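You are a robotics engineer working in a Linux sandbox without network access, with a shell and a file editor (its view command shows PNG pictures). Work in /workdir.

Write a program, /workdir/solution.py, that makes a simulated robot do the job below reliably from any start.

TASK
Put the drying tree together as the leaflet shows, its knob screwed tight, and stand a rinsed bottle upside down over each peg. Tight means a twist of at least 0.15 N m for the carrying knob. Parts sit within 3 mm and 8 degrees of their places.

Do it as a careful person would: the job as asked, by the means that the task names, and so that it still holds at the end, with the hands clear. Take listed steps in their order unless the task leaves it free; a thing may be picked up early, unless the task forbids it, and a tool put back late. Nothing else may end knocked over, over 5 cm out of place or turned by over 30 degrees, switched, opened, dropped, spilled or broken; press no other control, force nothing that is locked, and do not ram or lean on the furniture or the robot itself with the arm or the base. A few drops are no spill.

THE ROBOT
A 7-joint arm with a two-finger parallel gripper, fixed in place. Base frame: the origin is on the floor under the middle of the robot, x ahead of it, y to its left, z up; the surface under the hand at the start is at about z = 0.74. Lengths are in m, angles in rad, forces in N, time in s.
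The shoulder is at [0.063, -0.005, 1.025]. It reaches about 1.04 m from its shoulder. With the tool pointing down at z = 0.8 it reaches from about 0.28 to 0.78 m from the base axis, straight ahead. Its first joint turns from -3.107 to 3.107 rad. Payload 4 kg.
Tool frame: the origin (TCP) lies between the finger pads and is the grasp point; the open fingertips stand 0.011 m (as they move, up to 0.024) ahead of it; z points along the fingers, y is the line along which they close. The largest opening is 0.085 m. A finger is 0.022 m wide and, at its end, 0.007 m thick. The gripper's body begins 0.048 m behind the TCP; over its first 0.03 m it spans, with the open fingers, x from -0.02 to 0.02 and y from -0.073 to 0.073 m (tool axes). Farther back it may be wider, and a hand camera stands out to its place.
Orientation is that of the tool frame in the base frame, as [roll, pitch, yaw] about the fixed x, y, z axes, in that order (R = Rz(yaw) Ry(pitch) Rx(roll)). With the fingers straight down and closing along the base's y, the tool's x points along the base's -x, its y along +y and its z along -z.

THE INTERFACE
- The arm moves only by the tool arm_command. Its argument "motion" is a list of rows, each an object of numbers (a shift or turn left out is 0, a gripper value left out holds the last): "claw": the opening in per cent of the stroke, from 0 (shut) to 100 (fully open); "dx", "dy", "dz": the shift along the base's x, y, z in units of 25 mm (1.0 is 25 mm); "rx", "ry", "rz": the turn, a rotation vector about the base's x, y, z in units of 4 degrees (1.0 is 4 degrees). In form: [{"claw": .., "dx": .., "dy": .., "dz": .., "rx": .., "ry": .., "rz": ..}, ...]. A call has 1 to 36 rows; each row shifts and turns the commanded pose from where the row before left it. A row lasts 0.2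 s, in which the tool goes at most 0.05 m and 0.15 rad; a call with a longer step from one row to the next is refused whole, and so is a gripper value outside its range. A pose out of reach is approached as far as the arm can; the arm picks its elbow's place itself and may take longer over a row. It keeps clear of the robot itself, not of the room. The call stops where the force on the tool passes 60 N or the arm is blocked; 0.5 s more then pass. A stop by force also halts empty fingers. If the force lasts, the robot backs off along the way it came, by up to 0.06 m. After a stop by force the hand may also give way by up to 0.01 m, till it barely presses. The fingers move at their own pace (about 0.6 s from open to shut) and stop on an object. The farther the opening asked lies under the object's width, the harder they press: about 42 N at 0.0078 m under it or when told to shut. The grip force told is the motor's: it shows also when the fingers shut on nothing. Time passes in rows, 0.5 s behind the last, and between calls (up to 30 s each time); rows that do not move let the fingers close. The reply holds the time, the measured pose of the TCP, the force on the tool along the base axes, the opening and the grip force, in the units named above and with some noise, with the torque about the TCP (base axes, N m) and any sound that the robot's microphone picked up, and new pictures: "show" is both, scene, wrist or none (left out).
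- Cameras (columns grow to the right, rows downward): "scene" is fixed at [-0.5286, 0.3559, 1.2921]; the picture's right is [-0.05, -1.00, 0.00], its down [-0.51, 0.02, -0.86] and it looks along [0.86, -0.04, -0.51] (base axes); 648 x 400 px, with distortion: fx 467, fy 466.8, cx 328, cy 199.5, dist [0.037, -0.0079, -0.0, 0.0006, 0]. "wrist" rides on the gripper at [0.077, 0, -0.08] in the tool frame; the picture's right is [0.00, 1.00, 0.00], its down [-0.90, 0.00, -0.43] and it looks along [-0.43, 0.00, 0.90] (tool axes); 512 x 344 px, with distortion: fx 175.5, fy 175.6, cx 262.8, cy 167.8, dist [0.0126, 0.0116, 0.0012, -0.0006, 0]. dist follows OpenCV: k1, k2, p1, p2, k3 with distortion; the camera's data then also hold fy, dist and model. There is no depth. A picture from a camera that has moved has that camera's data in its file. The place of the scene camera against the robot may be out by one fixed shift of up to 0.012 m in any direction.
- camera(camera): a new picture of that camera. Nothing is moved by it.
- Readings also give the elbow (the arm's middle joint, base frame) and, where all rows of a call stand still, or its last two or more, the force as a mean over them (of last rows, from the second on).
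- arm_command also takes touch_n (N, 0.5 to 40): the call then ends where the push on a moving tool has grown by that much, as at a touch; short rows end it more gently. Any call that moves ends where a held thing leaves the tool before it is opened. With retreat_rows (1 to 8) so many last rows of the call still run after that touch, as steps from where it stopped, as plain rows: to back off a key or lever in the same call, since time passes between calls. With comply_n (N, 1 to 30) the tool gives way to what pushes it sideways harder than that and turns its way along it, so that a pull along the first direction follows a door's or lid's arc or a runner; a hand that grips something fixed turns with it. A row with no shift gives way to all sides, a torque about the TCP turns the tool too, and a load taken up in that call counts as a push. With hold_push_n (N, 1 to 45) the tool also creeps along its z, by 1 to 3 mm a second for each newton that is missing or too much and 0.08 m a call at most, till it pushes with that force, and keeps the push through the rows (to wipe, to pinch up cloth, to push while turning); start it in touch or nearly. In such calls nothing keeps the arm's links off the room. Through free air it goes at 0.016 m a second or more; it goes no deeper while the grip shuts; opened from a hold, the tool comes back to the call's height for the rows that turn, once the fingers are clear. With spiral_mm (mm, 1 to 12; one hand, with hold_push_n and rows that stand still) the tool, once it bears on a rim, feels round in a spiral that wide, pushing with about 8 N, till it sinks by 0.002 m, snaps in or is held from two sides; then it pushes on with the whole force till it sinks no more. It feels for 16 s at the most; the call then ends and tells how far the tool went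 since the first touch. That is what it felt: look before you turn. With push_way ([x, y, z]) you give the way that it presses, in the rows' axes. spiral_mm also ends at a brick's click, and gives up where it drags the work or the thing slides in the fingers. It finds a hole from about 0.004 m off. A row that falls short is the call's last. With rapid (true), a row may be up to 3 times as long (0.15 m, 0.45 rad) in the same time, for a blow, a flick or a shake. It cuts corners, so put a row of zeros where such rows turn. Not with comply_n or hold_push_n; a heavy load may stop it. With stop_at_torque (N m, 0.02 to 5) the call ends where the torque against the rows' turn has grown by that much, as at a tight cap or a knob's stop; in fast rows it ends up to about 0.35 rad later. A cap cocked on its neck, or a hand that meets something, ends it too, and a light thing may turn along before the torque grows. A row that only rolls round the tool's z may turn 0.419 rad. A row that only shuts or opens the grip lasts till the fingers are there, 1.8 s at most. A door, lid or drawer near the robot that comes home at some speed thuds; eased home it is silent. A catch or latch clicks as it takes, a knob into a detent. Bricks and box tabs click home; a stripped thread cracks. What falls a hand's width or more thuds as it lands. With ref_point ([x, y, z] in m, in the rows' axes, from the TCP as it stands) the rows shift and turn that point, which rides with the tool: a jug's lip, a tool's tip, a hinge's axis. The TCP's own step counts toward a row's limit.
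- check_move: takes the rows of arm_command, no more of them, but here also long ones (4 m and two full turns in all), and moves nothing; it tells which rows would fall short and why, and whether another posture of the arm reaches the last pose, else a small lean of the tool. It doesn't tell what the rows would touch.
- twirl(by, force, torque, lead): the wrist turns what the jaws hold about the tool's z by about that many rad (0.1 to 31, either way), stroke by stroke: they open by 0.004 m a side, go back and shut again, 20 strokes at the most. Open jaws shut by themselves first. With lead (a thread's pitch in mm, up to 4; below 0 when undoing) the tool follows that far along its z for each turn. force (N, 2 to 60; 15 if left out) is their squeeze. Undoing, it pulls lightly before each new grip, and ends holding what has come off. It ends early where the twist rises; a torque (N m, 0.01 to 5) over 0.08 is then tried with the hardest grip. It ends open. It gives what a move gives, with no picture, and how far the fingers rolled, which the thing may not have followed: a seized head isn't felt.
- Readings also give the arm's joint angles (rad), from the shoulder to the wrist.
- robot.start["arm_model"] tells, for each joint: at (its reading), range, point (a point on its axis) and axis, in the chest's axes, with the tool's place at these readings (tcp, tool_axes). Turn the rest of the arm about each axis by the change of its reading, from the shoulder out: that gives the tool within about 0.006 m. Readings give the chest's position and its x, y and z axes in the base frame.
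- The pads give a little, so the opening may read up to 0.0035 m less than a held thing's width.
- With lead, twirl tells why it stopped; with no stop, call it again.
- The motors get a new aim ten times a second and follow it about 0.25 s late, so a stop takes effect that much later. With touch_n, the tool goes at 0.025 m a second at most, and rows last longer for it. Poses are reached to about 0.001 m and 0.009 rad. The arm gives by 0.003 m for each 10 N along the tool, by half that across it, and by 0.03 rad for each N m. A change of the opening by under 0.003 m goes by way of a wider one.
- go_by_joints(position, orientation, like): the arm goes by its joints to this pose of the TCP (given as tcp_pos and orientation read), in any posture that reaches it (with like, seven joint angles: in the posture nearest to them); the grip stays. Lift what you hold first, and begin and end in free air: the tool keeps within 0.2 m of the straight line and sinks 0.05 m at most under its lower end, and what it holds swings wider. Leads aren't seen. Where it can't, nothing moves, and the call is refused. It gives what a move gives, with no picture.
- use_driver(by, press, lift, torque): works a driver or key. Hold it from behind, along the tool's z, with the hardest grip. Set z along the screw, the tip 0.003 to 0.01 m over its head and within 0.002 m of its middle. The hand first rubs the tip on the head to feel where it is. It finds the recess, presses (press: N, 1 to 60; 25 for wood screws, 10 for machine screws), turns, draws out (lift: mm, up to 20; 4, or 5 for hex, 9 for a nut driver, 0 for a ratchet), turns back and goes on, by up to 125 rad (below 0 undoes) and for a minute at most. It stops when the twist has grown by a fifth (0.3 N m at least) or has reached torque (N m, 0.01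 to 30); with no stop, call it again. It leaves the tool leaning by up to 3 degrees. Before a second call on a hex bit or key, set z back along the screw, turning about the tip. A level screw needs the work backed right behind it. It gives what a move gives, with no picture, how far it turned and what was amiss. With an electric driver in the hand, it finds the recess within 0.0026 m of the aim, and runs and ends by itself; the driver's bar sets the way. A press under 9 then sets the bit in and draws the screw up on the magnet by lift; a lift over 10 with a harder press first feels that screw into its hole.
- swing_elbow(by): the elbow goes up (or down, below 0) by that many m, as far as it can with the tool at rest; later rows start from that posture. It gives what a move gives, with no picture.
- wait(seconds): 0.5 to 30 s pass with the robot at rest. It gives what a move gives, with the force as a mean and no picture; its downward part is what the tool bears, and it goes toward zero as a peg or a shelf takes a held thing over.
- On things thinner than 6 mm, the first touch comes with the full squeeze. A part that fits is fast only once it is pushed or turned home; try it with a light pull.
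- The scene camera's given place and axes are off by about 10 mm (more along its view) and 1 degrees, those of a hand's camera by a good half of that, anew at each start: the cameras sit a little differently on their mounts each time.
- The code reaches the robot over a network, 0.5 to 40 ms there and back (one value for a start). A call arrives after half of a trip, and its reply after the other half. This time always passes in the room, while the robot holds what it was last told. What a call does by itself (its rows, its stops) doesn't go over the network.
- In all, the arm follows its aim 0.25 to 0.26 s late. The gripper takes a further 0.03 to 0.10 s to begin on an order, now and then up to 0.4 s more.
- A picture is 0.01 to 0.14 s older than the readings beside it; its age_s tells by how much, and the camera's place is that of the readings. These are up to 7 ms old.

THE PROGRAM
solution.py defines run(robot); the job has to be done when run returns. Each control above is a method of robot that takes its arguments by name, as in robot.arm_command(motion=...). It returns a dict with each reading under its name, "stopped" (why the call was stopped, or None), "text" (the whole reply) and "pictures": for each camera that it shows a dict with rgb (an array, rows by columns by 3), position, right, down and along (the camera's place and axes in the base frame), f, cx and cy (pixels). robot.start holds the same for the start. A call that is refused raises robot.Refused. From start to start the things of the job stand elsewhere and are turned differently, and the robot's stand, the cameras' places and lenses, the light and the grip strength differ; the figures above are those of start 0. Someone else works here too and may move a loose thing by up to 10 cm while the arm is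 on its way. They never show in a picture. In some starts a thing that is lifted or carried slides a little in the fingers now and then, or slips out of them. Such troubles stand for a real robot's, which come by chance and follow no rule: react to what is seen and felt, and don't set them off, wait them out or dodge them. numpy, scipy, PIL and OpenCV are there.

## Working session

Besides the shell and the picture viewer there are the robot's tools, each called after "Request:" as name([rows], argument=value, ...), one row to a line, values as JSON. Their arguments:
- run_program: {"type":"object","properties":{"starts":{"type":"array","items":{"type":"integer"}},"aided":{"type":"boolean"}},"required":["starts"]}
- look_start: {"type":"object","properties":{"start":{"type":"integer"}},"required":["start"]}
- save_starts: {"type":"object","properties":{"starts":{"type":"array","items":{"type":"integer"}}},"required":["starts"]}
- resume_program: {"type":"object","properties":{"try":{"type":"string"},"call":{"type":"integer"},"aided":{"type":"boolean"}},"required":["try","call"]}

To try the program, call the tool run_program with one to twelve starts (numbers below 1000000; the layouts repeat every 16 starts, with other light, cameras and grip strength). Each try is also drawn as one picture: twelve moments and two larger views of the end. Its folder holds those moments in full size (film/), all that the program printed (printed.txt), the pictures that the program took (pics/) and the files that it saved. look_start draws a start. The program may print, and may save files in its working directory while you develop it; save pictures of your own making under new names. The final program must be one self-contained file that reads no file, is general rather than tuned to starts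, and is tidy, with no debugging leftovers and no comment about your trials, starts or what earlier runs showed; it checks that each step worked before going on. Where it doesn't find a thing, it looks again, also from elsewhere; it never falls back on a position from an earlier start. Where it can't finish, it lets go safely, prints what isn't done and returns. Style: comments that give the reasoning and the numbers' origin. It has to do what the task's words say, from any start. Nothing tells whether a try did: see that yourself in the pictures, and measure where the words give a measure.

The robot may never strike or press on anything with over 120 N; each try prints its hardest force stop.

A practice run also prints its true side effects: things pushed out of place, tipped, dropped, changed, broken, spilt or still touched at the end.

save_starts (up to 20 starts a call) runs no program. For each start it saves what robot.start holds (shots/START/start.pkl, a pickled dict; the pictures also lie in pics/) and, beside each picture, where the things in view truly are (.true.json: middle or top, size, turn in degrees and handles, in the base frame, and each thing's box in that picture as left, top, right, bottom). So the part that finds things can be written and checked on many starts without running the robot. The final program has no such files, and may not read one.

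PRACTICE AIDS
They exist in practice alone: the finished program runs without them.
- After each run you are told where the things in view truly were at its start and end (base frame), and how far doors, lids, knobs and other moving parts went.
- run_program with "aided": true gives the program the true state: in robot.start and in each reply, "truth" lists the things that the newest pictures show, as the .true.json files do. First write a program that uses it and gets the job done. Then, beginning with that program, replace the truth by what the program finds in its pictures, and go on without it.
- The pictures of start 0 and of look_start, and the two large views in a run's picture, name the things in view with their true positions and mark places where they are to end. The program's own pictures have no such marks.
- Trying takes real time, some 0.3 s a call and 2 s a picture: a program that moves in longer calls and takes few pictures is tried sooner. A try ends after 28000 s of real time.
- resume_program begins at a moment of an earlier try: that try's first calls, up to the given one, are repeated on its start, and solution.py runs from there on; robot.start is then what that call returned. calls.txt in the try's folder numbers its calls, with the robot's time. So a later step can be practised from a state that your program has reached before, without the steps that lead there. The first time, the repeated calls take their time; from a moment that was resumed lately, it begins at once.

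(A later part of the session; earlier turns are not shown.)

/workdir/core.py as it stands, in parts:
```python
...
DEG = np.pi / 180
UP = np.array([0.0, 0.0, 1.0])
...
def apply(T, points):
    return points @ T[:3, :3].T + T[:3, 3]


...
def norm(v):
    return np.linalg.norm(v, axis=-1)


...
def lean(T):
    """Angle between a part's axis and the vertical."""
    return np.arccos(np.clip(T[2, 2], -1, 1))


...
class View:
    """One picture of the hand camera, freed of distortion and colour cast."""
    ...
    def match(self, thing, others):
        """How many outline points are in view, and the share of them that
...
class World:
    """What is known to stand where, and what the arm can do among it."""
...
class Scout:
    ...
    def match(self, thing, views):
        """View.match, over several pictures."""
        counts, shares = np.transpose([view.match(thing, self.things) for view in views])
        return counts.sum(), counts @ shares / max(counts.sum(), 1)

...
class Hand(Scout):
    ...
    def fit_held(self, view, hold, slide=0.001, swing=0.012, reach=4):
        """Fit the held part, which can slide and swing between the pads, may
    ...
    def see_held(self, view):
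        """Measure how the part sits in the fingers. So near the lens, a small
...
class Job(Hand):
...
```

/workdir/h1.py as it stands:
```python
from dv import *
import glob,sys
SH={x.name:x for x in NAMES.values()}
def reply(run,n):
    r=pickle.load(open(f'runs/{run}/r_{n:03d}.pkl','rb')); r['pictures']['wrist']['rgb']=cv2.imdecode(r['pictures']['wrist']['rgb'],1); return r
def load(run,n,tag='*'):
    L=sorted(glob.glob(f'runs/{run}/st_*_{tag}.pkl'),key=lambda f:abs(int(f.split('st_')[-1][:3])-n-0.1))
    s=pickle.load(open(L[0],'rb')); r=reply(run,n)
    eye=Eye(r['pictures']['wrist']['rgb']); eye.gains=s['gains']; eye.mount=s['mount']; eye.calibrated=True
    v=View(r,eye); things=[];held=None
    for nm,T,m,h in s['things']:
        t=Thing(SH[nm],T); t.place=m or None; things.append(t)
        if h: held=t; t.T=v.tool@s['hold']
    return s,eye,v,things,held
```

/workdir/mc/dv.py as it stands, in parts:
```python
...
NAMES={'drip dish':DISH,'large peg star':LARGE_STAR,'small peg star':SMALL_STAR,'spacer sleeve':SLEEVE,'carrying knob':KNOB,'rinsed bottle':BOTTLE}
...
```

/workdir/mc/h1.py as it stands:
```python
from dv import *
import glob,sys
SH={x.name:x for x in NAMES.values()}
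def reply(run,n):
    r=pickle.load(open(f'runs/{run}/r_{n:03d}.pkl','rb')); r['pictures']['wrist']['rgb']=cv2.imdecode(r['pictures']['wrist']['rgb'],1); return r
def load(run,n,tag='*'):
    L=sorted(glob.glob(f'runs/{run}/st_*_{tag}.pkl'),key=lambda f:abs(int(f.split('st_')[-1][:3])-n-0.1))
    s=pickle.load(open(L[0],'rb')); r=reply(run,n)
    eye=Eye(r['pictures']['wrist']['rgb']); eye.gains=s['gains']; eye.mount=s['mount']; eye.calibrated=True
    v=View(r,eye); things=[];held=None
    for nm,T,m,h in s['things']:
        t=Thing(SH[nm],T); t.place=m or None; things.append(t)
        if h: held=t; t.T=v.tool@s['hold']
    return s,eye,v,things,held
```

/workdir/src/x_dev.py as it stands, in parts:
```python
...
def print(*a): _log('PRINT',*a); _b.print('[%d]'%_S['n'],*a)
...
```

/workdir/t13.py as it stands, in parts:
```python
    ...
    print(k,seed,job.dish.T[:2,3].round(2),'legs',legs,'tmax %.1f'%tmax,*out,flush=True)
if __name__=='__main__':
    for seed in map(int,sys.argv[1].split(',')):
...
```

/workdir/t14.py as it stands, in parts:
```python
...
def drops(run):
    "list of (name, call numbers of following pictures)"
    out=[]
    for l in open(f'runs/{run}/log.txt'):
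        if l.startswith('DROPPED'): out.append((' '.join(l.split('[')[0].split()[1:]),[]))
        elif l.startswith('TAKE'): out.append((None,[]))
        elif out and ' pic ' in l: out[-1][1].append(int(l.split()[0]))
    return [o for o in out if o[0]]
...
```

View /workdir/v/m1.png

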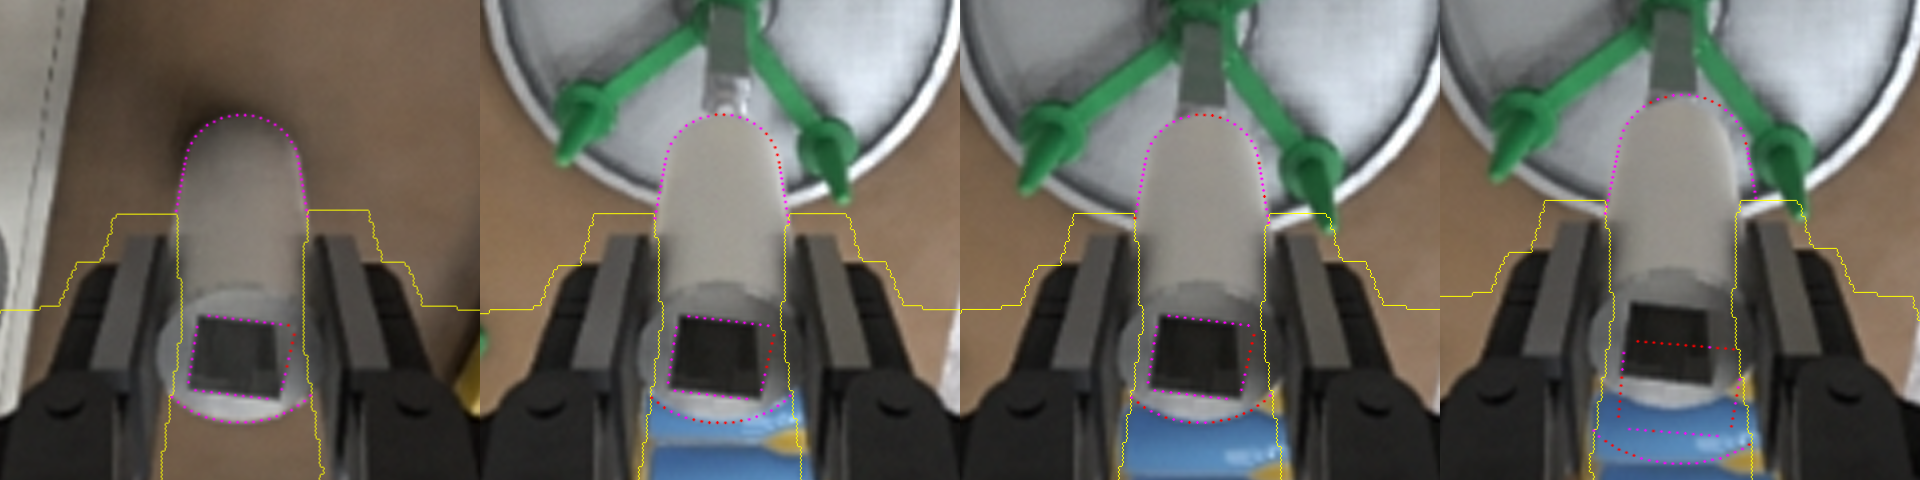

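```bash
cd /workdir && cat > t22.py <<'E'
# replay see_held over recorded grips
from h1 import *
import re
from multiprocessing import Pool
def grips_of(run):
    G=[]; pics=[]
    for l in open(f'runs/{run}/log.txt'):
        m=re.match(r'  (\d+) ',l)
        if m and ' pic ' in l: pics.append(int(m.group(1)))
        if l.startswith('  SEEMING'): G.append([pics[-1]])
        if l.startswith('  HELD'): G[-1].append(pics[-1])
    return [g for g in G if len(g)>1]
def one(run):
    out=[]
    for g in grips_of(run):
        job=Job.__new__(Job); job.world=W=World.__new__(World); 
        for k,n in enumerate(g):
            s,eye,v,things,held=load(run,max(n,g[1]),'held'); job.eye=eye; job.things=W.things=things; W.held=held; job.dish=things[0]
            if k==0:
                v=View(reply(run,n),eye); W.hold=job.first_hold=s['first']
                r=job.fit_held(v,W.hold,0.004,0.07,8); job.first_score,job.seeming_hold=r[0],r[1]; continue
            f=job.first_hold; bad=''
            try: job.see_held(v)
            except Trouble: bad='TROUBLE'
            U=[u for u in reply(run,n)['truth'] if NAMES.get(u['name']) is held.shape]
            c=apply(held.T,UP*{'green':.031,'white':.035,'red':.034,'blue':.0554}[held.shape.paint])
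            u=min(U,key=lambda u:norm(c-u['centre'])); e=(c-u['centre'])*1e3; tl=min(u['tilt'],180-u['tilt'])
            out.append((run,n,held.shape.name[:6],k,norm(e[:2]),e[2],lean(held.T)/DEG,tl,job.first_hold is not f,bad,v.match(held,things)[0]))
    return out
if __name__=='__main__':
    runs=[r[5:] for p in sys.argv[1].split(',') for r in sorted(glob.glob('runs/'+p))]
    R=sum(Pool(2).map(one,runs,1),[])
    for r in R:
        if r[8] or r[9] or r[4]>2.3 or abs(r[5])>3 or abs(r[6]-r[7])>2.6: print(*r[:4],'xy %.1f z %.1f lean %.1f/%d'%r[4:8],'SLID' if r[8] else '',*r[9:])
    for nm in sorted({r[2] for r in R}):
        a=np.array([r[4:8] for r in R if r[2]==nm]); print(nm,len(a),'xy',np.percentile(a[:,0],[50,90,99]),'z',np.percentile(abs(a[:,1]),[50,90,99]),'lean',np.percentile(abs(a[:,2]-a[:,3]),[50,90,99]))
E
export OMP_NUM_THREADS=1 OPENBLAS_NUM_THREADS=1; time python3 t22.py '01[245]_*'
```

```text
012_start21 127 carryi 3 xy 3.4 z -4.7 lean 5.4/0 SLID  53
012_start24 289 bottle 1 xy 0.9 z 0.3 lean 0.9/5   160
012_start24 291 bottle 2 xy 1.1 z 1.1 lean 0.2/4   160
012_start24 298 bottle 3 xy 0.5 z -0.0 lean 0.5/4   132
012_start24 316 bottle 1 xy 0.5 z 0.3 lean 0.5/4   115
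012_start24 318 bottle 2 xy 1.1 z 0.0 lean 0.3/3   103
012_start24 320 bottle 3 xy 0.9 z -0.1 lean 0.4/3   102
012_start24 327 bottle 4 xy 0.3 z -0.2 lean 0.4/3   81
012_start6 350 bottle 2 xy 0.9 z 0.2 lean 0.2/3   77
012_start6 356 bottle 3 xy 1.0 z 0.1 lean 6.4/3 SLID  33
014_start0 411 bottle 1 xy 0.1 z 0.8 lean 0.4/1 SLID  79
014_start10 58 large  3 xy 0.7 z -0.0 lean 1.8/1 SLID  442
014_start2 88 large  3 xy 0.3 z 0.2 lean 0.6/1 SLID  545
014_start5 56 large  2 xy 1.1 z -1.8 lean 3.1/3 SLID  629
014_start6 227 bottle 1 xy 1.1 z 0.1 lean 7.6/7 SLID  182
014_start6 366 bottle 1 xy 0.3 z -0.3 lean 7.0/7 SLID  179
014_start8 129 carryi 2 xy 1.2 z -0.6 lean 0.3/0 SLID  58
014_start8 393 bottle 1 xy 1.0 z 1.2 lean 0.6/4   153
014_start8 395 bottle 2 xy 1.2 z 1.0 lean 0.2/3   117
015_start0 38 large  1 xy 0.5 z 0.1 lean 4.1/4 SLID  643
015_start1 64 spacer 2 xy 8.0 z 18.6 lean 1.0/0 SLID  68
015_start1 67 spacer 3 xy 7.7 z 18.0 lean 0.4/1   65
015_start1 70 spacer 4 xy 8.0 z 18.5 lean 0.4/1   67
015_start1 73 spacer 5 xy 17.9 z 30.8 lean 6.0/2 SLID  70
015_start14 98 spacer 3 xy 4.1 z 0.1 lean 12.3/1 SLID  6
015_start14 476 bottle 1 xy 0.5 z 1.0 lean 0.7/4   108
015_start14 484 bottle 3 xy 0.6 z -1.5 lean 5.7/3 SLID  43
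015_start5 257 bottle 1 xy 2.3 z 0.7 lean 0.8/5   98
015_start5 259 bottle 2 xy 2.0 z 0.3 lean 0.5/5   101
015_start5 266 bottle 3 xy 1.7 z 0.1 lean 0.2/3   109
015_start5 285 bottle 1 xy 1.5 z -0.3 lean 8.0/8 SLID  113
015_start8 406 bottle 1 xy 1.0 z -0.5 lean 0.2/3   109
bottle 809 xy [0.69 1.37 2.13] z [0.29 0.71 1.36] lean [0.59 1.3  3.24]
carryi 132 xy [0.6  1.03 1.75] z [0.34 0.7  1.09] lean [0.28 0.76 0.97]
large  111 xy [0.68 1.08 1.43] z [0.37 0.88 1.67] lean [0.25 0.52 0.64]
small  108 xy [0.52 0.93 1.17] z [0.45 0.85 1.22] lean [0.28 0.56 0.74]
spacer 116 xy [0.64 1.15 7.99] z [ 0.22  0.64 18.61] lean [0.24 0.58 3.59]
real	4m47.714s
user	8m43.039s
sys	0m19.192s
```

```bash
cd /workdir && ls && wc -l src/*.py && cat build.py bf.py ed.py lg.py h1.py
```

```text
P.pkl
bf.py
build.py
core.py
core_mc.py
dv.py
e1.py
e2.py
ed.py
g.py
h1.py
h10.py
h11.py
h12.py
h2.py
h3.py
h4.py
h5.py
h6.py
h7.py
h8.py
h9.py
ident.py
iktest.py
lg.py
m.py
mc
mont.py
o0.txt
o1.txt
pics
runs
shots
sl.py
solution.py
src
src_v1
src_v2
src_v3
src_v4
start0
t1.py
t10.py
t11.py
t12.py
t13.py
t14.py
t15.py
t16.py
t17.py
t18.py
t19.py
t2.py
t20.py
t21.py
t22.py
t3.py
t4.py
t5.py
t6.py
t7.py
t8.py
t9.py
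v
xlib.py
   100 src/10_base.py
   202 src/20_shapes.py
   334 src/30_eye.py
   100 src/40_room.py
   114 src/50_arm.py
   220 src/60_plan.py
   334 src/70_scout.py
   530 src/80_job.py
    28 src/x1.py
    63 src/x_dev.py
    21 src/x_drop1.py
    47 src/x_fault.py
   110 src/x_tmp.py
  2203 total
import glob,sys
s=''.join(open(f).read() for f in sorted(glob.glob('/workdir/src/[0-8]*.py')))
s=s.rstrip('\n')+'\n'
open('/workdir/core.py','w').write(s)
if len(sys.argv)>1:
    open('/workdir/solution.py','w').write(s+(open('/workdir/src/'+sys.argv[1]).read() if sys.argv[1]!='final' else ''))
import pickle,sys,os
T=[[round(float(x),4) for x in pickle.load(open(f'shots/{k}/start.pkl','rb'))['tcp_pos']] for k in range(16)]
open('src/x_tmp.py','w').write(open('src/x_dev.py').read()+open('src/x_fault.py').read().replace('%TCP%',str(T)).replace('%SEED%',sys.argv[1]))
os.system('python3 build.py x_tmp.py'); print(T)
def sub(f,a,b):
    s=open(f).read(); assert s.count(a)==1,(f,a,s.count(a)); open(f,'w').write(s.replace(a,b))
def between(f,a,b,new):
    s=open(f).read(); i=s.index(a); j=s.index(b,i); open(f,'w').write(s[:i]+new+s[j:])
B,H,E,R,A,P,S,J,X=['src/'+n+'.py' for n in ('10_base','20_shapes','30_eye','40_room','50_arm','60_plan','70_scout','80_job','x_dev')]
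# python3 lg.py run from to : log lines between call numbers
import sys,re
run,a,b=sys.argv[1],int(sys.argv[2]),int(sys.argv[3]); n=0; pat=sys.argv[4] if len(sys.argv)>4 else ''
for l in open(f'runs/{run}/log.txt'):
    m=re.match(r'  (\d+) ',l)
    if m: n=int(m.group(1))
    if a<=n<=b and re.search(pat,l): print(re.sub(r'\s+',' ',l.replace('arm_c','').replace(': the force on the tool changed by as much as was asked; the commanded pose',''))[:190])
from dv import *
import glob,sys
SH={x.name:x for x in NAMES.values()}
def reply(run,n):
    r=pickle.load(open(f'runs/{run}/r_{n:03d}.pkl','rb')); r['pictures']['wrist']['rgb']=cv2.imdecode(r['pictures']['wrist']['rgb'],1); return r
def load(run,n,tag='*'):
    L=sorted(glob.glob(f'runs/{run}/st_*_{tag}.pkl'),key=lambda f:abs(int(f.split('st_')[-1][:3])-n-0.1))
    s=pickle.load(open(L[0],'rb')); r=reply(run,n)
    eye=Eye(r['pictures']['wrist']['rgb']); eye.gains=s['gains']; eye.mount=s['mount']; eye.calibrated=True
    v=View(r,eye); things=[];held=None
    for nm,T,m,h in s['things']:
        t=Thing(SH[nm],T); t.place=m or None; things.append(t)
        if h: held=t; t.T=v.tool@s['hold']
    return s,eye,v,things,held
```

```bash
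cd /workdir && cat src/10_base.py src/20_shapes.py src/30_eye.py
```

```text
import itertools
from collections import namedtuple
from contextlib import contextmanager, suppress
from functools import lru_cache

import cv2
import numpy as np
from scipy.ndimage import gaussian_filter1d, grey_closing, label, map_coordinates
from scipy.sparse.csgraph import dijkstra
from scipy.spatial.transform import Rotation

# Lengths are in m and angles in rad. A pose is a 4 x 4 matrix.
DEG = np.pi / 180
UP = np.array([0.0, 0.0, 1.0])
TABLE = 0.74  # height of the bench top, from the task


class Trouble(Exception):
    """A step did not work. The caller tries it anew or gives up."""


class Refusal(Trouble):
    """A move was not made, since no way for it was found."""


# --------------------------------------------------------------------------
# Poses
# --------------------------------------------------------------------------

def pose(shift=(0, 0, 0), turn=(0, 0, 0)):
    """The pose with this origin and this rotation vector."""
    T = np.eye(4)
    T[:3, :3] = cv2.Rodrigues(np.asarray(turn, float))[0]
    T[:3, 3] = shift
    return T


def yawed(angle):
    return pose(turn=UP * angle)


def shifted(T, by):
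    """T (one pose or many) shifted along the base's axes."""
    T = np.array(T)
    T[..., :3, 3] += by
    return T


def apply(T, points):
    return points @ T[:3, :3].T + T[:3, 3]


def inverse(T):
    return np.linalg.inv(T)


def difference(A, B):
    """Shift and rotation vector, in base axes, that lead from A to B."""
    turn = Rotation.from_matrix(B[:3, :3] @ A[:3, :3].T).as_rotvec()
    return np.r_[B[:3, 3] - A[:3, 3], turn]


def nudged(T, step):
    """T shifted and turned about its own origin: undoes difference()."""
    N = shifted(T, step[:3])
    N[:3, :3] = pose(turn=step[3:])[:3, :3] @ T[:3, :3]
    return N


def norm(v):
    return np.linalg.norm(v, axis=-1)


def heading(angle):
    return np.array([np.cos(angle), np.sin(angle), 0.0])


def bearing(v):
    return np.arctan2(v[1], v[0])


def wrapped(angle, period=2 * np.pi):
    return (angle + period / 2) % period - period / 2


def lean(T):
    """Angle between a part's axis and the vertical."""
    return np.arccos(np.clip(T[2, 2], -1, 1))


def upright(T):
    """T with its axis set vertical, by the least turn."""
    return nudged(T, np.r_[0, 0, 0, np.cross(T[:3, 2], UP) / np.sinc(lean(T) / np.pi)])


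def hand_pose(point, side, tilt=0.0):
    """Fingers down, camera toward the bearing side, then the fingers swung
    toward that side by tilt."""
    return pose(point, UP * side) @ pose(turn=(0, -tilt, 0)) @ np.diag([1.0, -1, -1, 1])


# --------------------------------------------------------------------------
# The parts. Their sizes were measured in close-up pictures. A part's origin
# is the middle of its underside as it stands in the finished tree, z is up,
# and x is square to its square bore.
# --------------------------------------------------------------------------

COLLAR_TOP = 0.022  # the large star rests here
POST_TOP = 0.146  # end of the square post
STUD_TOP = 0.162  # end of the threaded stud
POST_HALF, BORE_HALF = 0.0068, 0.0075  # so a bore has 0.7 mm of play each way
DISC_TOP, PEG_TOP = 0.0075, 0.062  # a bottle stands on the disc round a peg

# A convex piece: its corners, and a cylinder (ends a and b, radius r) that
# stands for it in collision checks.
Solid = namedtuple("Solid", "points paint a b r")
# A line on a part that is seen when all of its faces (normals) are.
Crease = namedtuple("Crease", "points paint faces")
# grips: points on vertical, round stretches of that width for the fingers.
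# turns: in how many ways it fits round its own axis (0: any).
# rests: the ways it can lie on the bench, as (lean, height of its origin,
# heights of level cuts that show its footprint).
Shape = namedtuple("Shape", "name paint solids creases grips width turns rests")


def circle(radius, z, at=(0, 0)):
    a = np.linspace(0, 2 * np.pi, 64 if radius > 0.05 else 24, endpoint=False)
    return np.c_[at[0] + radius * np.cos(a), at[1] + radius * np.sin(a), a * 0 + z]


def square(half, z):
    return np.array([[half, half, z], [-half, half, z], [-half, -half, z], [half, -half, z]])


def turned(paint, profile, at=(0, 0)):
    """A piece turned about a vertical axis; profile lists (radius, z)."""
    points = np.concatenate([circle(r, z, at) for r, z in profile])
    return Solid(points, paint, (*at, profile[0][1]), (*at, profile[-1][1]),
                 max(r for r, _ in profile))


def loop(points, paint, face=UP):
    return Crease(np.r_[points, points[:1]], paint, [face])


def star_shape(name, reach, hub_height, first_arm):
    solids = [turned("green", [(0.015, 0), (0.015, hub_height - 0.0005)])]
    grips = []
    for angle in first_arm + np.arange(4) * 90 * DEG:
        x, y, _ = reach * heading(angle)
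        bar = np.array(list(itertools.product((0, reach), (-0.006, 0.006), (0.001, 0.0065))))
        solids += [
            Solid(apply(yawed(angle), bar), "green", (0, 0, 0.002), (x, y, 0.002), 0.0065),
            turned("green", [(0.0155, 0.002), (0.0155, DISC_TOP)], (x, y)),
            turned("green", [(0.0075, DISC_TOP), (0.007, 0.031), (0.0055, 0.043)], (x, y)),
            turned("green", [(0.0055, 0.043), (0.0033, 0.0595), (0.002, PEG_TOP)], (x, y)),
        ]
        # A star is held by the foot of a peg. Held by the hub, the palm would
        # meet the post long before the large star is down.
        grips.append((x, y, 0.026))
    bore = [loop(square(BORE_HALF, hub_height), "dark")]
    return Shape(name, "green", solids, bore, grips, 0.015, 4, [(0, 0, [0.004])])


def dish_shape():
    foot, top = square(POST_HALF, COLLAR_TOP), square(POST_HALF, POST_TOP)
    solids = [
        turned("grey", [(0.110, 0), (0.115, 0.018)]),
        turned("steel", [(0.026, 0.007), (0.020, COLLAR_TOP - 0.001)]),
        Solid(np.r_[foot, top], "dark", (0, 0, COLLAR_TOP), (0, 0, POST_TOP), 0.0096),
        turned("steel", [(0.0037, POST_TOP), (0.0037, STUD_TOP)]),
    ]
    creases = [Crease(top[[k - 1, k]], "steel", [heading(k * 90 * DEG), UP]) for k in range(4)]
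    return Shape("drip dish", "grey", solids, creases, [], 0, 4, [])


DISH = dish_shape()
# The leaflet's view from above has the small star's pegs between those of the
# large one; the bores are set so that this follows by itself.
LARGE_STAR = star_shape("large peg star", 0.086, 0.030, 45 * DEG)
SMALL_STAR = star_shape("small peg star", 0.044, 0.025, 0.0)
SLEEVE = Shape(
    "spacer sleeve", "white", [turned("white", [(0.014, 0.0005), (0.014, 0.0695)])],
    [loop(square(BORE_HALF, 0.07), "dark"), loop(square(BORE_HALF, 0), "dark", -UP)],
    [(0, 0, 0.060)], 0.028, 4,
    [(0, 0, [0.004, 0.035, 0.066]), (90 * DEG, 0.014, [0.014])])
KNOB = Shape(
    "carrying knob", "red",
    [turned("red", [(0.013, 0), (0.013, 0.064), (0.011, 0.0685)])], [],
    [(0, 0, 0.057)], 0.026, 0,
    [(0, 0, [0.004, 0.035, 0.064]), (90 * DEG, 0.013, [0.013])])
# A bottle's origin is its mouth. Lying in a tray, its axis is 23.5 mm up.
NECK = 0.027
BOTTLE = Shape(
    "bottle", "blue",
    [turned("blue", [(0.0136, 0), (0.0133, 0.0215)]),
     turned("blue", [(0.0133, 0.0215), (0.0198, 0.038), (0.0198, 0.1065), (0.0163, 0.1104)])], [],
    [(0, 0, 0.088)], 0.040, 0,
    [(90 * DEG, 0.0235, [0.0235]), (0, 0, [0.042, 0.07, 0.10]),
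     (180 * DEG, 0.110, [0.008, 0.04, 0.068])])

# The leaflet's steps 2 to 5, each with the height at which the part comes to
# rest: the collar, plus the 30 mm hub, the 70 mm sleeve and the 25 mm hub in
# turn. The knob stands on the start of its thread until it is screwed down.
THREAD = 0.007
STACK = [(LARGE_STAR, COLLAR_TOP), (SLEEVE, 0.052), (SMALL_STAR, 0.122), (KNOB, 0.147 + THREAD)]
KIT = [(LARGE_STAR, 1), (SMALL_STAR, 1), (BOTTLE, 8), (KNOB, 1), (SLEEVE, 1)]


def length(shape):
    return shape.solids[0].a[2] + shape.solids[-1].b[2]


class Thing:
    """One part in the room, and the pose T at which it was last seen."""

    def __init__(self, shape, T):
        self.shape, self.T = shape, T
        self.place = None  # its place in the tree, once it has been put there

    def middle(self):
        return apply(self.T, UP * length(self.shape) / 2)

    def lies(self):
        return 45 * DEG < lean(self.T) < 135 * DEG

    def reversed(self):
        """Its pose if its two ends had been mistaken for each other."""
        return self.T @ pose(UP * length(self.shape), (np.pi, 0, 0))


# --------------------------------------------------------------------------
# The hand, in tool axes: from the task's figures and a side view of it.
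# --------------------------------------------------------------------------

STROKE = 0.085


def fingertip(width):
    """How far the tips stand ahead of the TCP. They swing on 57 mm links,
    from 11 mm when open to about 24 mm when shut."""
    return np.sqrt(0.057 ** 2 - (width / 2 - 0.005) ** 2) - 0.033


def hand_links(width):
    """Bars in the y-z plane: (one end, other end, half thickness, half width)."""
    h, tip = width / 2, fingertip(width)
    inner, outer = (h + 0.007, tip - 0.045), (h + 0.023, tip - 0.043)
    knuckle = (0.054 + 0.22 * h, -0.052 - 0.35 * h)
    finger = [
        ((h + 0.0035, tip - 0.0035), (h + 0.0035, tip - 0.036), 0.0035, 0.011),
        ((h + 0.008, tip - 0.016), (h + 0.009, tip - 0.040), 0.004, 0.008),
        (inner, outer, 0.007, 0.0135),
        (outer, knuckle, 0.007, 0.0135),
        (knuckle, (0.034, -0.080), 0.007, 0.007),
        (inner, (0.013, -0.075), 0.007, 0.0195),
    ]
    other = [((-a[0], a[1]), (-b[0], b[1]), t, w) for a, b, t, w in finger]
    body = [((-0.026, -0.071), (0.026, -0.071), 0.015, 0.020),
            ((-0.020, -0.095), (0.020, -0.095), 0.018, 0.037)]
    return finger + other + body


def hand_boxes(width):
    """The corners of each link."""
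    boxes = []
    for a, b, t, w in hand_links(width):
        a, b = np.array(a), np.array(b)
        e = t * (b - a) / norm(b - a)
        n = np.array([-e[1], e[0]])
        boxes.append(np.array([(x, *(end + side * n)) for x in (-w, w)
                               for end in (a - e, b + e) for side in (-1, 1)]))
    return boxes


@lru_cache
def hand_balls(width):
    """Balls (x, y, z, radius) that fill the hand and the wrist."""
    balls = []
    for a, b, t, w in hand_links(width):
        steps = int(np.ceil(norm(np.subtract(b, a)) / (2.2 * t))) + 1
        for y, z in np.linspace(a, b, steps):
            for x in np.linspace(t - w, w - t, int(np.ceil(w / t - 0.3))):
                balls.append((x, y, z, 1.15 * t))
    balls += [(0, 0, z, 0.041) for z in np.arange(-0.12, -0.27, -0.028)]
    balls += [(0, 0, -0.31, 0.062)]  # wrist joint
    balls += [(0.083, 0, -0.09, 0.024), (0.055, 0, -0.10, 0.012)]  # camera on its stalk
    balls += [(0.056, y, -0.135, 0.022) for y in (-0.028, 0, 0.028)]  # housing above it
    balls += [(-0.046, 0, z, 0.017) for z in (-0.078, -0.10)]  # plug at the back
    return np.array(balls)


def part_balls(shape):
    """Balls that fill a part, in its own axes."""
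    balls = []
    for solid in shape.solids:
        a, b = np.array(solid.a), np.array(solid.b)
        inset = min(0.5, 0.8 * solid.r / norm(b - a))
        for s in np.linspace(inset, 1 - inset, int(norm(b - a) / (1.5 * solid.r)) + 1):
            balls.append((*(a + s * (b - a)), solid.r))
    return np.array(balls)


# --------------------------------------------------------------------------
# Seeing. Everything is measured with the hand camera, by laying the outline
# of a part's model over the edges in one or more pictures.
# --------------------------------------------------------------------------

# Weights of red, green and blue in which a paint is brighter than what lies
# round it. Bare steel mirrors the room, and white in shade is darker than the
# dish, so their edges may go either way.
CONTRAST = {"green": (-1, 1, 0), "blue": (-1, 0, 1), "red": (1, -1, 0), "grey": (-0.7, 0, 1),
            "white": (-0.3, 0, 1), "dark": (0, -1, 0), "steel": (0, 1, 0)}
# Edge points lie 2 px apart and are good to about 0.3 px, but neighbours err
# alike. This figure weighs them against what is known beforehand.
EDGE_NOISE = 1.2
FREE = 1.0  # spread of a coordinate that is not known beforehand

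# Points on an outline (base axes), the outward normals there (picture axes)
# and the paint of each.
Outline = namedtuple("Outline", "points normals paints")


def tool_pose(reply):
    T = pose(reply["tcp_pos"])
    T[:3, :3] = Rotation.from_euler("xyz", reply["orientation"]).as_matrix()
    return T


def fill(image, corners, value):
    """Paint the convex hull of these picture points."""
    hull = cv2.convexHull(np.round(np.clip(corners, -4000, 4000) * 8).astype(np.int32))
    cv2.fillConvexPoly(image, hull, value, cv2.LINE_8, 3)


def pick(image, q, outside=0):
    """The pixels of an image at picture points q."""
    col, row = np.round(np.clip(q, -1, 10000)).astype(int).T
    inside = (col >= 0) & (col < image.shape[1]) & (row >= 0) & (row < image.shape[0])
    values = np.full(len(q), outside, image.dtype)
    values[inside] = image[row[inside], col[inside]]
    return values


def white_gains(rgb):
    """Gains that take out the colour cast; walls, floor and paper are grey."""
    pixels = rgb.reshape(-1, 3).astype(float) + 1
    top, low = pixels.max(1), pixels.min(1)
    grey = pixels[(top < 1.25 * low) & (low > 70) & (top < 245)]
    if len(grey) < 2000:
        return np.ones(3)
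    return 1 / np.median(grey / grey.mean(1, keepdims=True), axis=0)


class View:
    """One picture of the hand camera, freed of distortion and colour cast."""

    def __init__(self, reply, eye):
        picture = reply["pictures"]["wrist"]
        self.eye, self.tool, self.width = eye, tool_pose(reply), reply["gripper_width"]
        self.given = pose(picture["position"])
        self.given[:3, :3] = np.array([picture[k] for k in ("right", "down", "along")]).T
        self.f = np.array([picture["f"], picture.get("fy", picture["f"])])
        self.centre = np.array([picture["cx"], picture["cy"]])
        K = np.eye(3)
        K[[0, 1], [0, 1]], K[:2, 2] = self.f, self.centre
        rows, cols = picture["rgb"].shape[:2]
        x, y = cv2.initUndistortRectifyMap(K, np.array(picture.get("dist", np.zeros(5))), None,
                                           K, (cols, rows), cv2.CV_32FC1)
        # Overexposed pixels have no cast; the cap keeps them white.
        rgb = np.minimum(picture["rgb"] * eye.gains, 255 * eye.gains.min()).astype(np.float32)
        self.rgb = cv2.remap(rgb, x, y, cv2.INTER_CUBIC, borderMode=cv2.BORDER_REPLICATE)
        self.framed = (x > 3) & (x < cols - 4) & (y > 3) & (y < rows - 4)
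        r, g, b = np.moveaxis(np.maximum(cv2.GaussianBlur(self.rgb, (0, 0), 0.7), 0) + 4, 2, 0)
        # Ratios of the channels, so that light and shade matter little.
        even = abs(2 * g - r - b) < 0.25 * g
        self.masks = {
            "green": (g > 1.25 * r) & (g > 1.08 * b) & (g > 22),
            "blue": (b > 1.3 * r) & (b > 1.08 * g) & (b > 45),
            # Glare turns red into pink, which is bluer than wood.
            "red": ((r > 1.9 * g) & (r > 1.7 * b) | (r > 1.15 * g) & (b > g) & (r > b)) & (r > 35),
            "white": (r < 1.22 * b) & (b < 1.3 * r) & even & (g > 55),
            "wood": (r > 1.13 * g) & (r < 1.6 * g) & (g > 1.08 * b) & (g < 1.7 * b) & (r > 45),
        }
        # What may lie just inside a part's outline: anything that stands on the
        # dish, and white that the wood's light has tinted by up to a third.
        self.insides = {**self.masks, "grey": ~self.masks["wood"],
                        "white": (r < 1.33 * b) & (b < 1.3 * r) & even & (g > 55)}
        self.guessed = {}
        self.behind_load = np.zeros_like(self.framed)
        self.place()

    def place(self):
        """Apply the camera's mounting error, and mask what the hand hides."""
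        self.camera = self.given @ self.eye.mount
        self.origin = self.camera[:3, 3]
        hand = np.zeros(self.framed.shape, np.uint8)
        for box in hand_boxes(self.width):
            fill(hand, self.project(apply(self.tool, box))[0], 1)
        # Until the mount is known, the hand may be some 15 px from there.
        margin = 5 if self.eye.calibrated else 31
        self.open = self.framed & (cv2.dilate(hand, np.ones((margin, margin))) == 0)

    def project(self, points):
        """Picture points and depths. Points behind the lens fall far outside."""
        local = (points - self.origin) @ self.camera[:3, :3]
        depth = local[..., 2]
        return local[..., :2] / np.maximum(depth, 1e-3)[..., None] * self.f + self.centre, depth

    def cut(self, paint, xs, ys, height):
        """A paint's mask as seen on a level plane, and where that is in view."""
        grid = np.stack(np.broadcast_arrays(xs[None], ys[:, None], TABLE + height), -1)
        q = np.clip(self.project(grid)[0], -9, 9999).astype(np.float32)
        seen = cv2.remap(np.uint8(self.open & ~self.behind_load), q, None, cv2.INTER_NEAREST) > 0
        return cv2.remap(self.masks[paint].astype(np.float32), q, None, cv2.INTER_LINEAR), seen

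    def cover(self, thing, others):
        """Per pixel, how near another thing comes that could hide this one.
        Against the same paint no edge shows, so that counts as hiding too."""
        pieces = []
        for other in others:
            for solid in other.shape.solids if other is not thing else ():
                q, depth = self.project(apply(other.T, solid.points))
                if solid.paint != "grey" and depth.min() > 0.01:
                    pieces.append((0.0 if solid.paint == thing.shape.paint else depth.min(), q))
        nearest = np.full(self.open.shape, 9.0, np.float32)
        for depth, q in sorted(pieces, key=lambda piece: -piece[0]):
            fill(nearest, q, float(depth))
        return cv2.erode(nearest, np.ones((5, 5)))

    def outline(self, thing, cover, creases=True):
        """The points of a thing's outline that this picture should show."""
        lines, own = [], {}
        for solid in thing.shape.solids:
            points = apply(thing.T, solid.points)
            q, depth = self.project(points)
            if depth.min() > 0.01 and solid.paint in (thing.shape.paint, creases and "dark"):
                fill(own.setdefault(solid.paint, np.zeros(cover.shape, np.uint8)), q, 1)
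                hull = cv2.convexHull(q.astype(np.float32), returnPoints=False)[:, 0]
                lines.append((points[np.r_[hull, hull[0]]], solid.paint, True))
        for crease in thing.shape.creases if creases else ():
            points = apply(thing.T, crease.points)
            sight = self.origin - points.mean(0)
            facing = np.array(crease.faces) @ thing.T[:3, :3].T @ sight / norm(sight)
            if facing.min() > 0.12 and self.project(points)[1].min() > 0.01:
                lines.append((points, crease.paint, False))
        found = [(np.zeros((0, 3)), np.zeros((0, 2)), np.zeros(0, str))]
        for points, paint, is_hull in lines:
            q = self.project(points)[0]
            sides = np.diff(q, axis=0)
            lengths = norm(sides) + 1e-9
            ends = np.r_[0, np.cumsum(lengths)]
            along = np.arange(1, min(ends[-1], 4000), 2.0)
            k = np.searchsorted(ends, along) - 1
            part = (along - ends[k]) / lengths[k]
            samples = points[k] + part[:, None] * (points[k + 1] - points[k])
            normals = sides[k, ::-1] * (1, -1) / lengths[k, None]
            at, depth = self.project(samples)
            normals[np.sum(normals * (at - q[:-1].mean(0)), 1) < -0.1] *= -1
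            keep = pick(self.open, at) & (pick(cover, at) > depth)
            if is_hull:
                keep &= pick(own[paint], at + 2 * normals) == 0
            else:  # corners are rounded by the blur
                keep &= np.minimum(part, 1 - part) * lengths[k] > 1.5
            found.append((samples[keep], normals[keep], np.full(keep.sum(), paint)))
        return Outline(*map(np.concatenate, zip(*found)))

    def edges(self, outline, reach):
        """How far along its normal each point's edge lies (px; NaN: none)."""
        step = 0.25 if reach < 5 else 0.5
        offsets = np.arange(-reach - 2, reach + 2.01, step)
        at = self.project(outline.points)[0]
        probes = at[:, None] + offsets[None, :, None] * outline.normals[:, None]
        fall = np.zeros(probes.shape[:2])
        for paint in set(outline.paints):
            rows = outline.paints == paint
            profile = map_coordinates(self.rgb @ np.float32(CONTRAST[paint]),
                                      [probes[rows, :, 1], probes[rows, :, 0]],
                                      order=1, mode="nearest")
            slope = -gaussian_filter1d(profile, 2.5, axis=1, order=1) / step
            fall[rows] = abs(slope) if paint in ("steel", "white") else slope
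        before, here, after = fall[:, :-2], fall[:, 1:-1], fall[:, 2:]
        inner = offsets[1:-1]
        # The steepest fall wins, a near one sooner than a far one. Grain
        # alone stays under about 3 grey levels per pixel.
        peak = (here >= before) & (here >= after) & (here > 4) & (abs(inner) <= reach)
        best = np.argmax(peak * here * np.exp(-0.5 * (inner / reach) ** 2), axis=1)
        rows = np.arange(len(best))
        a, b, c = before[rows, best], here[rows, best], after[rows, best]
        fine = 0.5 * (a - c) / np.minimum(a - 2 * b + c, -1e-6)
        return np.where(peak[rows, best], inner[best] + step * np.clip(fine, -1, 1), np.nan)

    def slopes(self, outline):
        """Change of each point's place along its normal (px) per m of shift."""
        at, depth = self.project(outline.points)
        n = outline.normals
        local = np.c_[n * self.f, -np.sum(n * (at - self.centre), 1)] / depth[:, None]
        return local @ self.camera[:3, :3].T

    def match(self, thing, others):
        """How many outline points are in view, and the share of them that
        have an edge within 1.3 px, with the right paint inside it."""
        line = self.outline(thing, self.cover(thing, others), creases=False)
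        if len(line.points) == 0:
            return 0, 0.0
        at, mask = self.project(line.points)[0], self.insides[thing.shape.paint]
        painted = pick(mask, at - 1.5 * line.normals) | pick(mask, at - 3 * line.normals)
        return len(at), float(np.mean(painted & (abs(self.edges(line, 3)) < 1.3)))

    def closeness(self, thing, others):
        """A finer measure, from 0 to 1, of how well the outline lies on edges."""
        miss = self.edges(self.outline(thing, self.cover(thing, others), creases=False), 3)
        return np.nansum(np.exp(-miss ** 2)) / max(len(miss), 1)

    def guesses(self, shape):
        """Rough poses (score, pose) of such parts, the best first."""
        if shape.name not in self.guessed:
            found = [guess for rest in shape.rests for guess in self.footprints(shape, *rest)]
            self.guessed[shape.name] = sorted(found, key=lambda guess: -guess[0])
        return self.guessed[shape.name]

    def footprints(self, shape, tilt, height, cuts):
        """Where level cuts show the footprint of a part that rests so. Beyond
        55 degrees from straight down the cuts are too smeared."""
        cell, span = 0.003, 1.43 * (self.origin[2] - TABLE)
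        xs, ys = (np.arange(c - span, c + span, cell) for c in self.origin[:2])
        masks, seen = zip(*(self.cut(shape.paint, xs, ys, z) for z in cuts))
        # What is not in view counts neither for nor much against.
        image = np.float32(np.where(np.all(seen, 0), np.min(masks, 0), 0.35))
        if image.max() < 0.9:
            return []
        lying = 0 < tilt < np.pi
        period = 360 if lying else 90 if shape.paint == "green" else 1
        poses, best, which = [], np.zeros_like(image), np.zeros(image.shape, int)
        for angle in np.arange(0, period, 10 if lying else 5) * DEG:
            T = yawed(angle) @ pose(UP * height, (0, tilt, 0))
            poses.append(shifted(T, -Thing(shape, T).middle() * (1, 1, 0)))
            score = cv2.filter2D(image, -1, footprint(shape, poses[-1], cell),
                                 borderType=cv2.BORDER_REPLICATE)
            which[score > best] = len(poses) - 1
            best = np.maximum(best, score)
        tops = (best > 0.42) & (best == cv2.dilate(best, np.ones((9, 9))))
        return [(best[row, col], shifted(poses[which[row, col]], (xs[col], ys[row], TABLE)))
                for row, col in np.argwhere(tops)]


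def footprint(shape, T, cell):
    """A template of a part's outline from above: positive inside, negative in
    a 9 mm band round it, so that a perfect match scores 1."""
    pieces = [apply(T, solid.points)[:, :2] / cell for solid in shape.solids]
    half = int(abs(np.concatenate(pieces)).max() + 0.012 / cell)
    inside = np.zeros((2 * half + 1, 2 * half + 1), np.uint8)
    for piece in pieces:
        fill(inside, piece + half, 1)
    distance = cv2.distanceTransform(1 - inside, cv2.DIST_L2, 3) * cell
    band = (distance > 0.003) & (distance <= 0.012)
    return np.float32(inside / inside.sum() - band / band.sum())


class Eye:
    """The hand camera, with what is known of its error."""

    def __init__(self, first_picture):
        self.gains = white_gains(first_picture)
        self.mount = np.eye(4)  # true camera pose in the given one
        self.calibrated = False

    def fit(self, sightings, others, reaches=(6, 4, 2, 2), mount=False, creases=True):
        """Move things until their outlines lie on the pictures' edges.

        sightings lists (thing, views, spread), where spread says how well the
        present pose is known: six figures, shift and turn in base axes, or a
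        6 x 6 covariance. With mount, the camera's mounting error is fitted too.
        Edges are sought within fewer and fewer pixels, as reaches lists."""
        views = {view for _, seen_in, _ in sightings for view in seen_in}
        priors = [thing.T for thing, _, _ in sightings]
        covers = {(thing, view): view.cover(thing, others)
                  for thing, seen_in, _ in sightings for view in seen_in}
        size = 6 * len(sightings) + 6
        for reach in reaches:
            stiffness, pull = np.zeros((size, size)), np.zeros(size)
            rows, misses = [], []
            for i, (thing, seen_in, spread) in enumerate(sightings):
                block = slice(6 * i, 6 * i + 6)
                known = inverse(spread if np.ndim(spread) == 2 else np.diag(np.square(spread)))
                pull[block] = known @ difference(thing.T, priors[i])
                stiffness[block, block] = known
                if thing.shape.turns == 0 or not creases and thing.shape.paint != "green":
                    spin = np.r_[0, 0, 0, thing.T[:3, 2]]  # shows in no outline
                    stiffness[block, block] += 1e7 * np.outer(spin, spin)
                for view in seen_in:
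                    line = view.outline(thing, covers[thing, view], creases)
                    miss = view.edges(line, reach)
                    g = view.slopes(line)
                    J = np.zeros((len(g), size))
                    J[:, block] = np.c_[g, np.cross(line.points - thing.T[:3, 3], g)]
                    if mount:
                        axes = view.camera[:3, :3]
                        J[:, -6:] = -np.c_[g @ axes, np.cross(line.points - view.origin, g) @ axes]
                    rows.append(J[~np.isnan(miss)])
                    misses.append(miss[~np.isnan(miss)])
            # The task puts the mounting error at some 6 mm and 0.6 degrees.
            known = np.diag(np.repeat([0.008, 0.012], 3) ** -2.0)
            stiffness[-6:, -6:] = known
            pull[-6:] = known @ difference(self.mount, np.eye(4))
            J, miss = np.concatenate(rows), np.concatenate(misses)
            step = np.zeros(size)
            for _ in range(5):  # reweighting, so that stray edges count little
                weight = 1 / (1 + ((miss - J @ step) / (reach / 4)) ** 2) / EDGE_NOISE ** 2
                step = np.linalg.solve(stiffness + J.T @ (J * weight[:, None]),
                                       pull + J.T @ (weight * miss))
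            for i, (thing, _, _) in enumerate(sightings):
                thing.T = nudged(thing.T, step[6 * i:6 * i + 6])
            if mount:
                self.mount = self.mount @ pose(step[-6:-3], step[-3:])
                for view in views:
                    view.place()

    def fit_turn(self, things, views, others):
        """Find how a round part's square post or bore is turned, along with
        what sits on it: try the whole quarter turn about the first thing's
        axis, and take the angle at which most lines meet an edge."""
        covers = {(thing, view): view.cover(thing, others) for thing in things for view in views}
        starts = [thing.T for thing in things]

        def turn(angle):
            for thing, T in zip(things, starts):
                thing.T = starts[0] @ yawed(angle) @ inverse(starts[0]) @ T

        def score(angle):
            turn(angle)
            miss = np.concatenate([view.edges(view.outline(thing, cover), 2)
                                   for (thing, view), cover in covers.items()])
            return np.nansum(np.exp(-(miss / 0.8) ** 2)) - 0.5 * len(miss)

        turn(max(np.arange(-45, 45, 3) * DEG, key=score))
```

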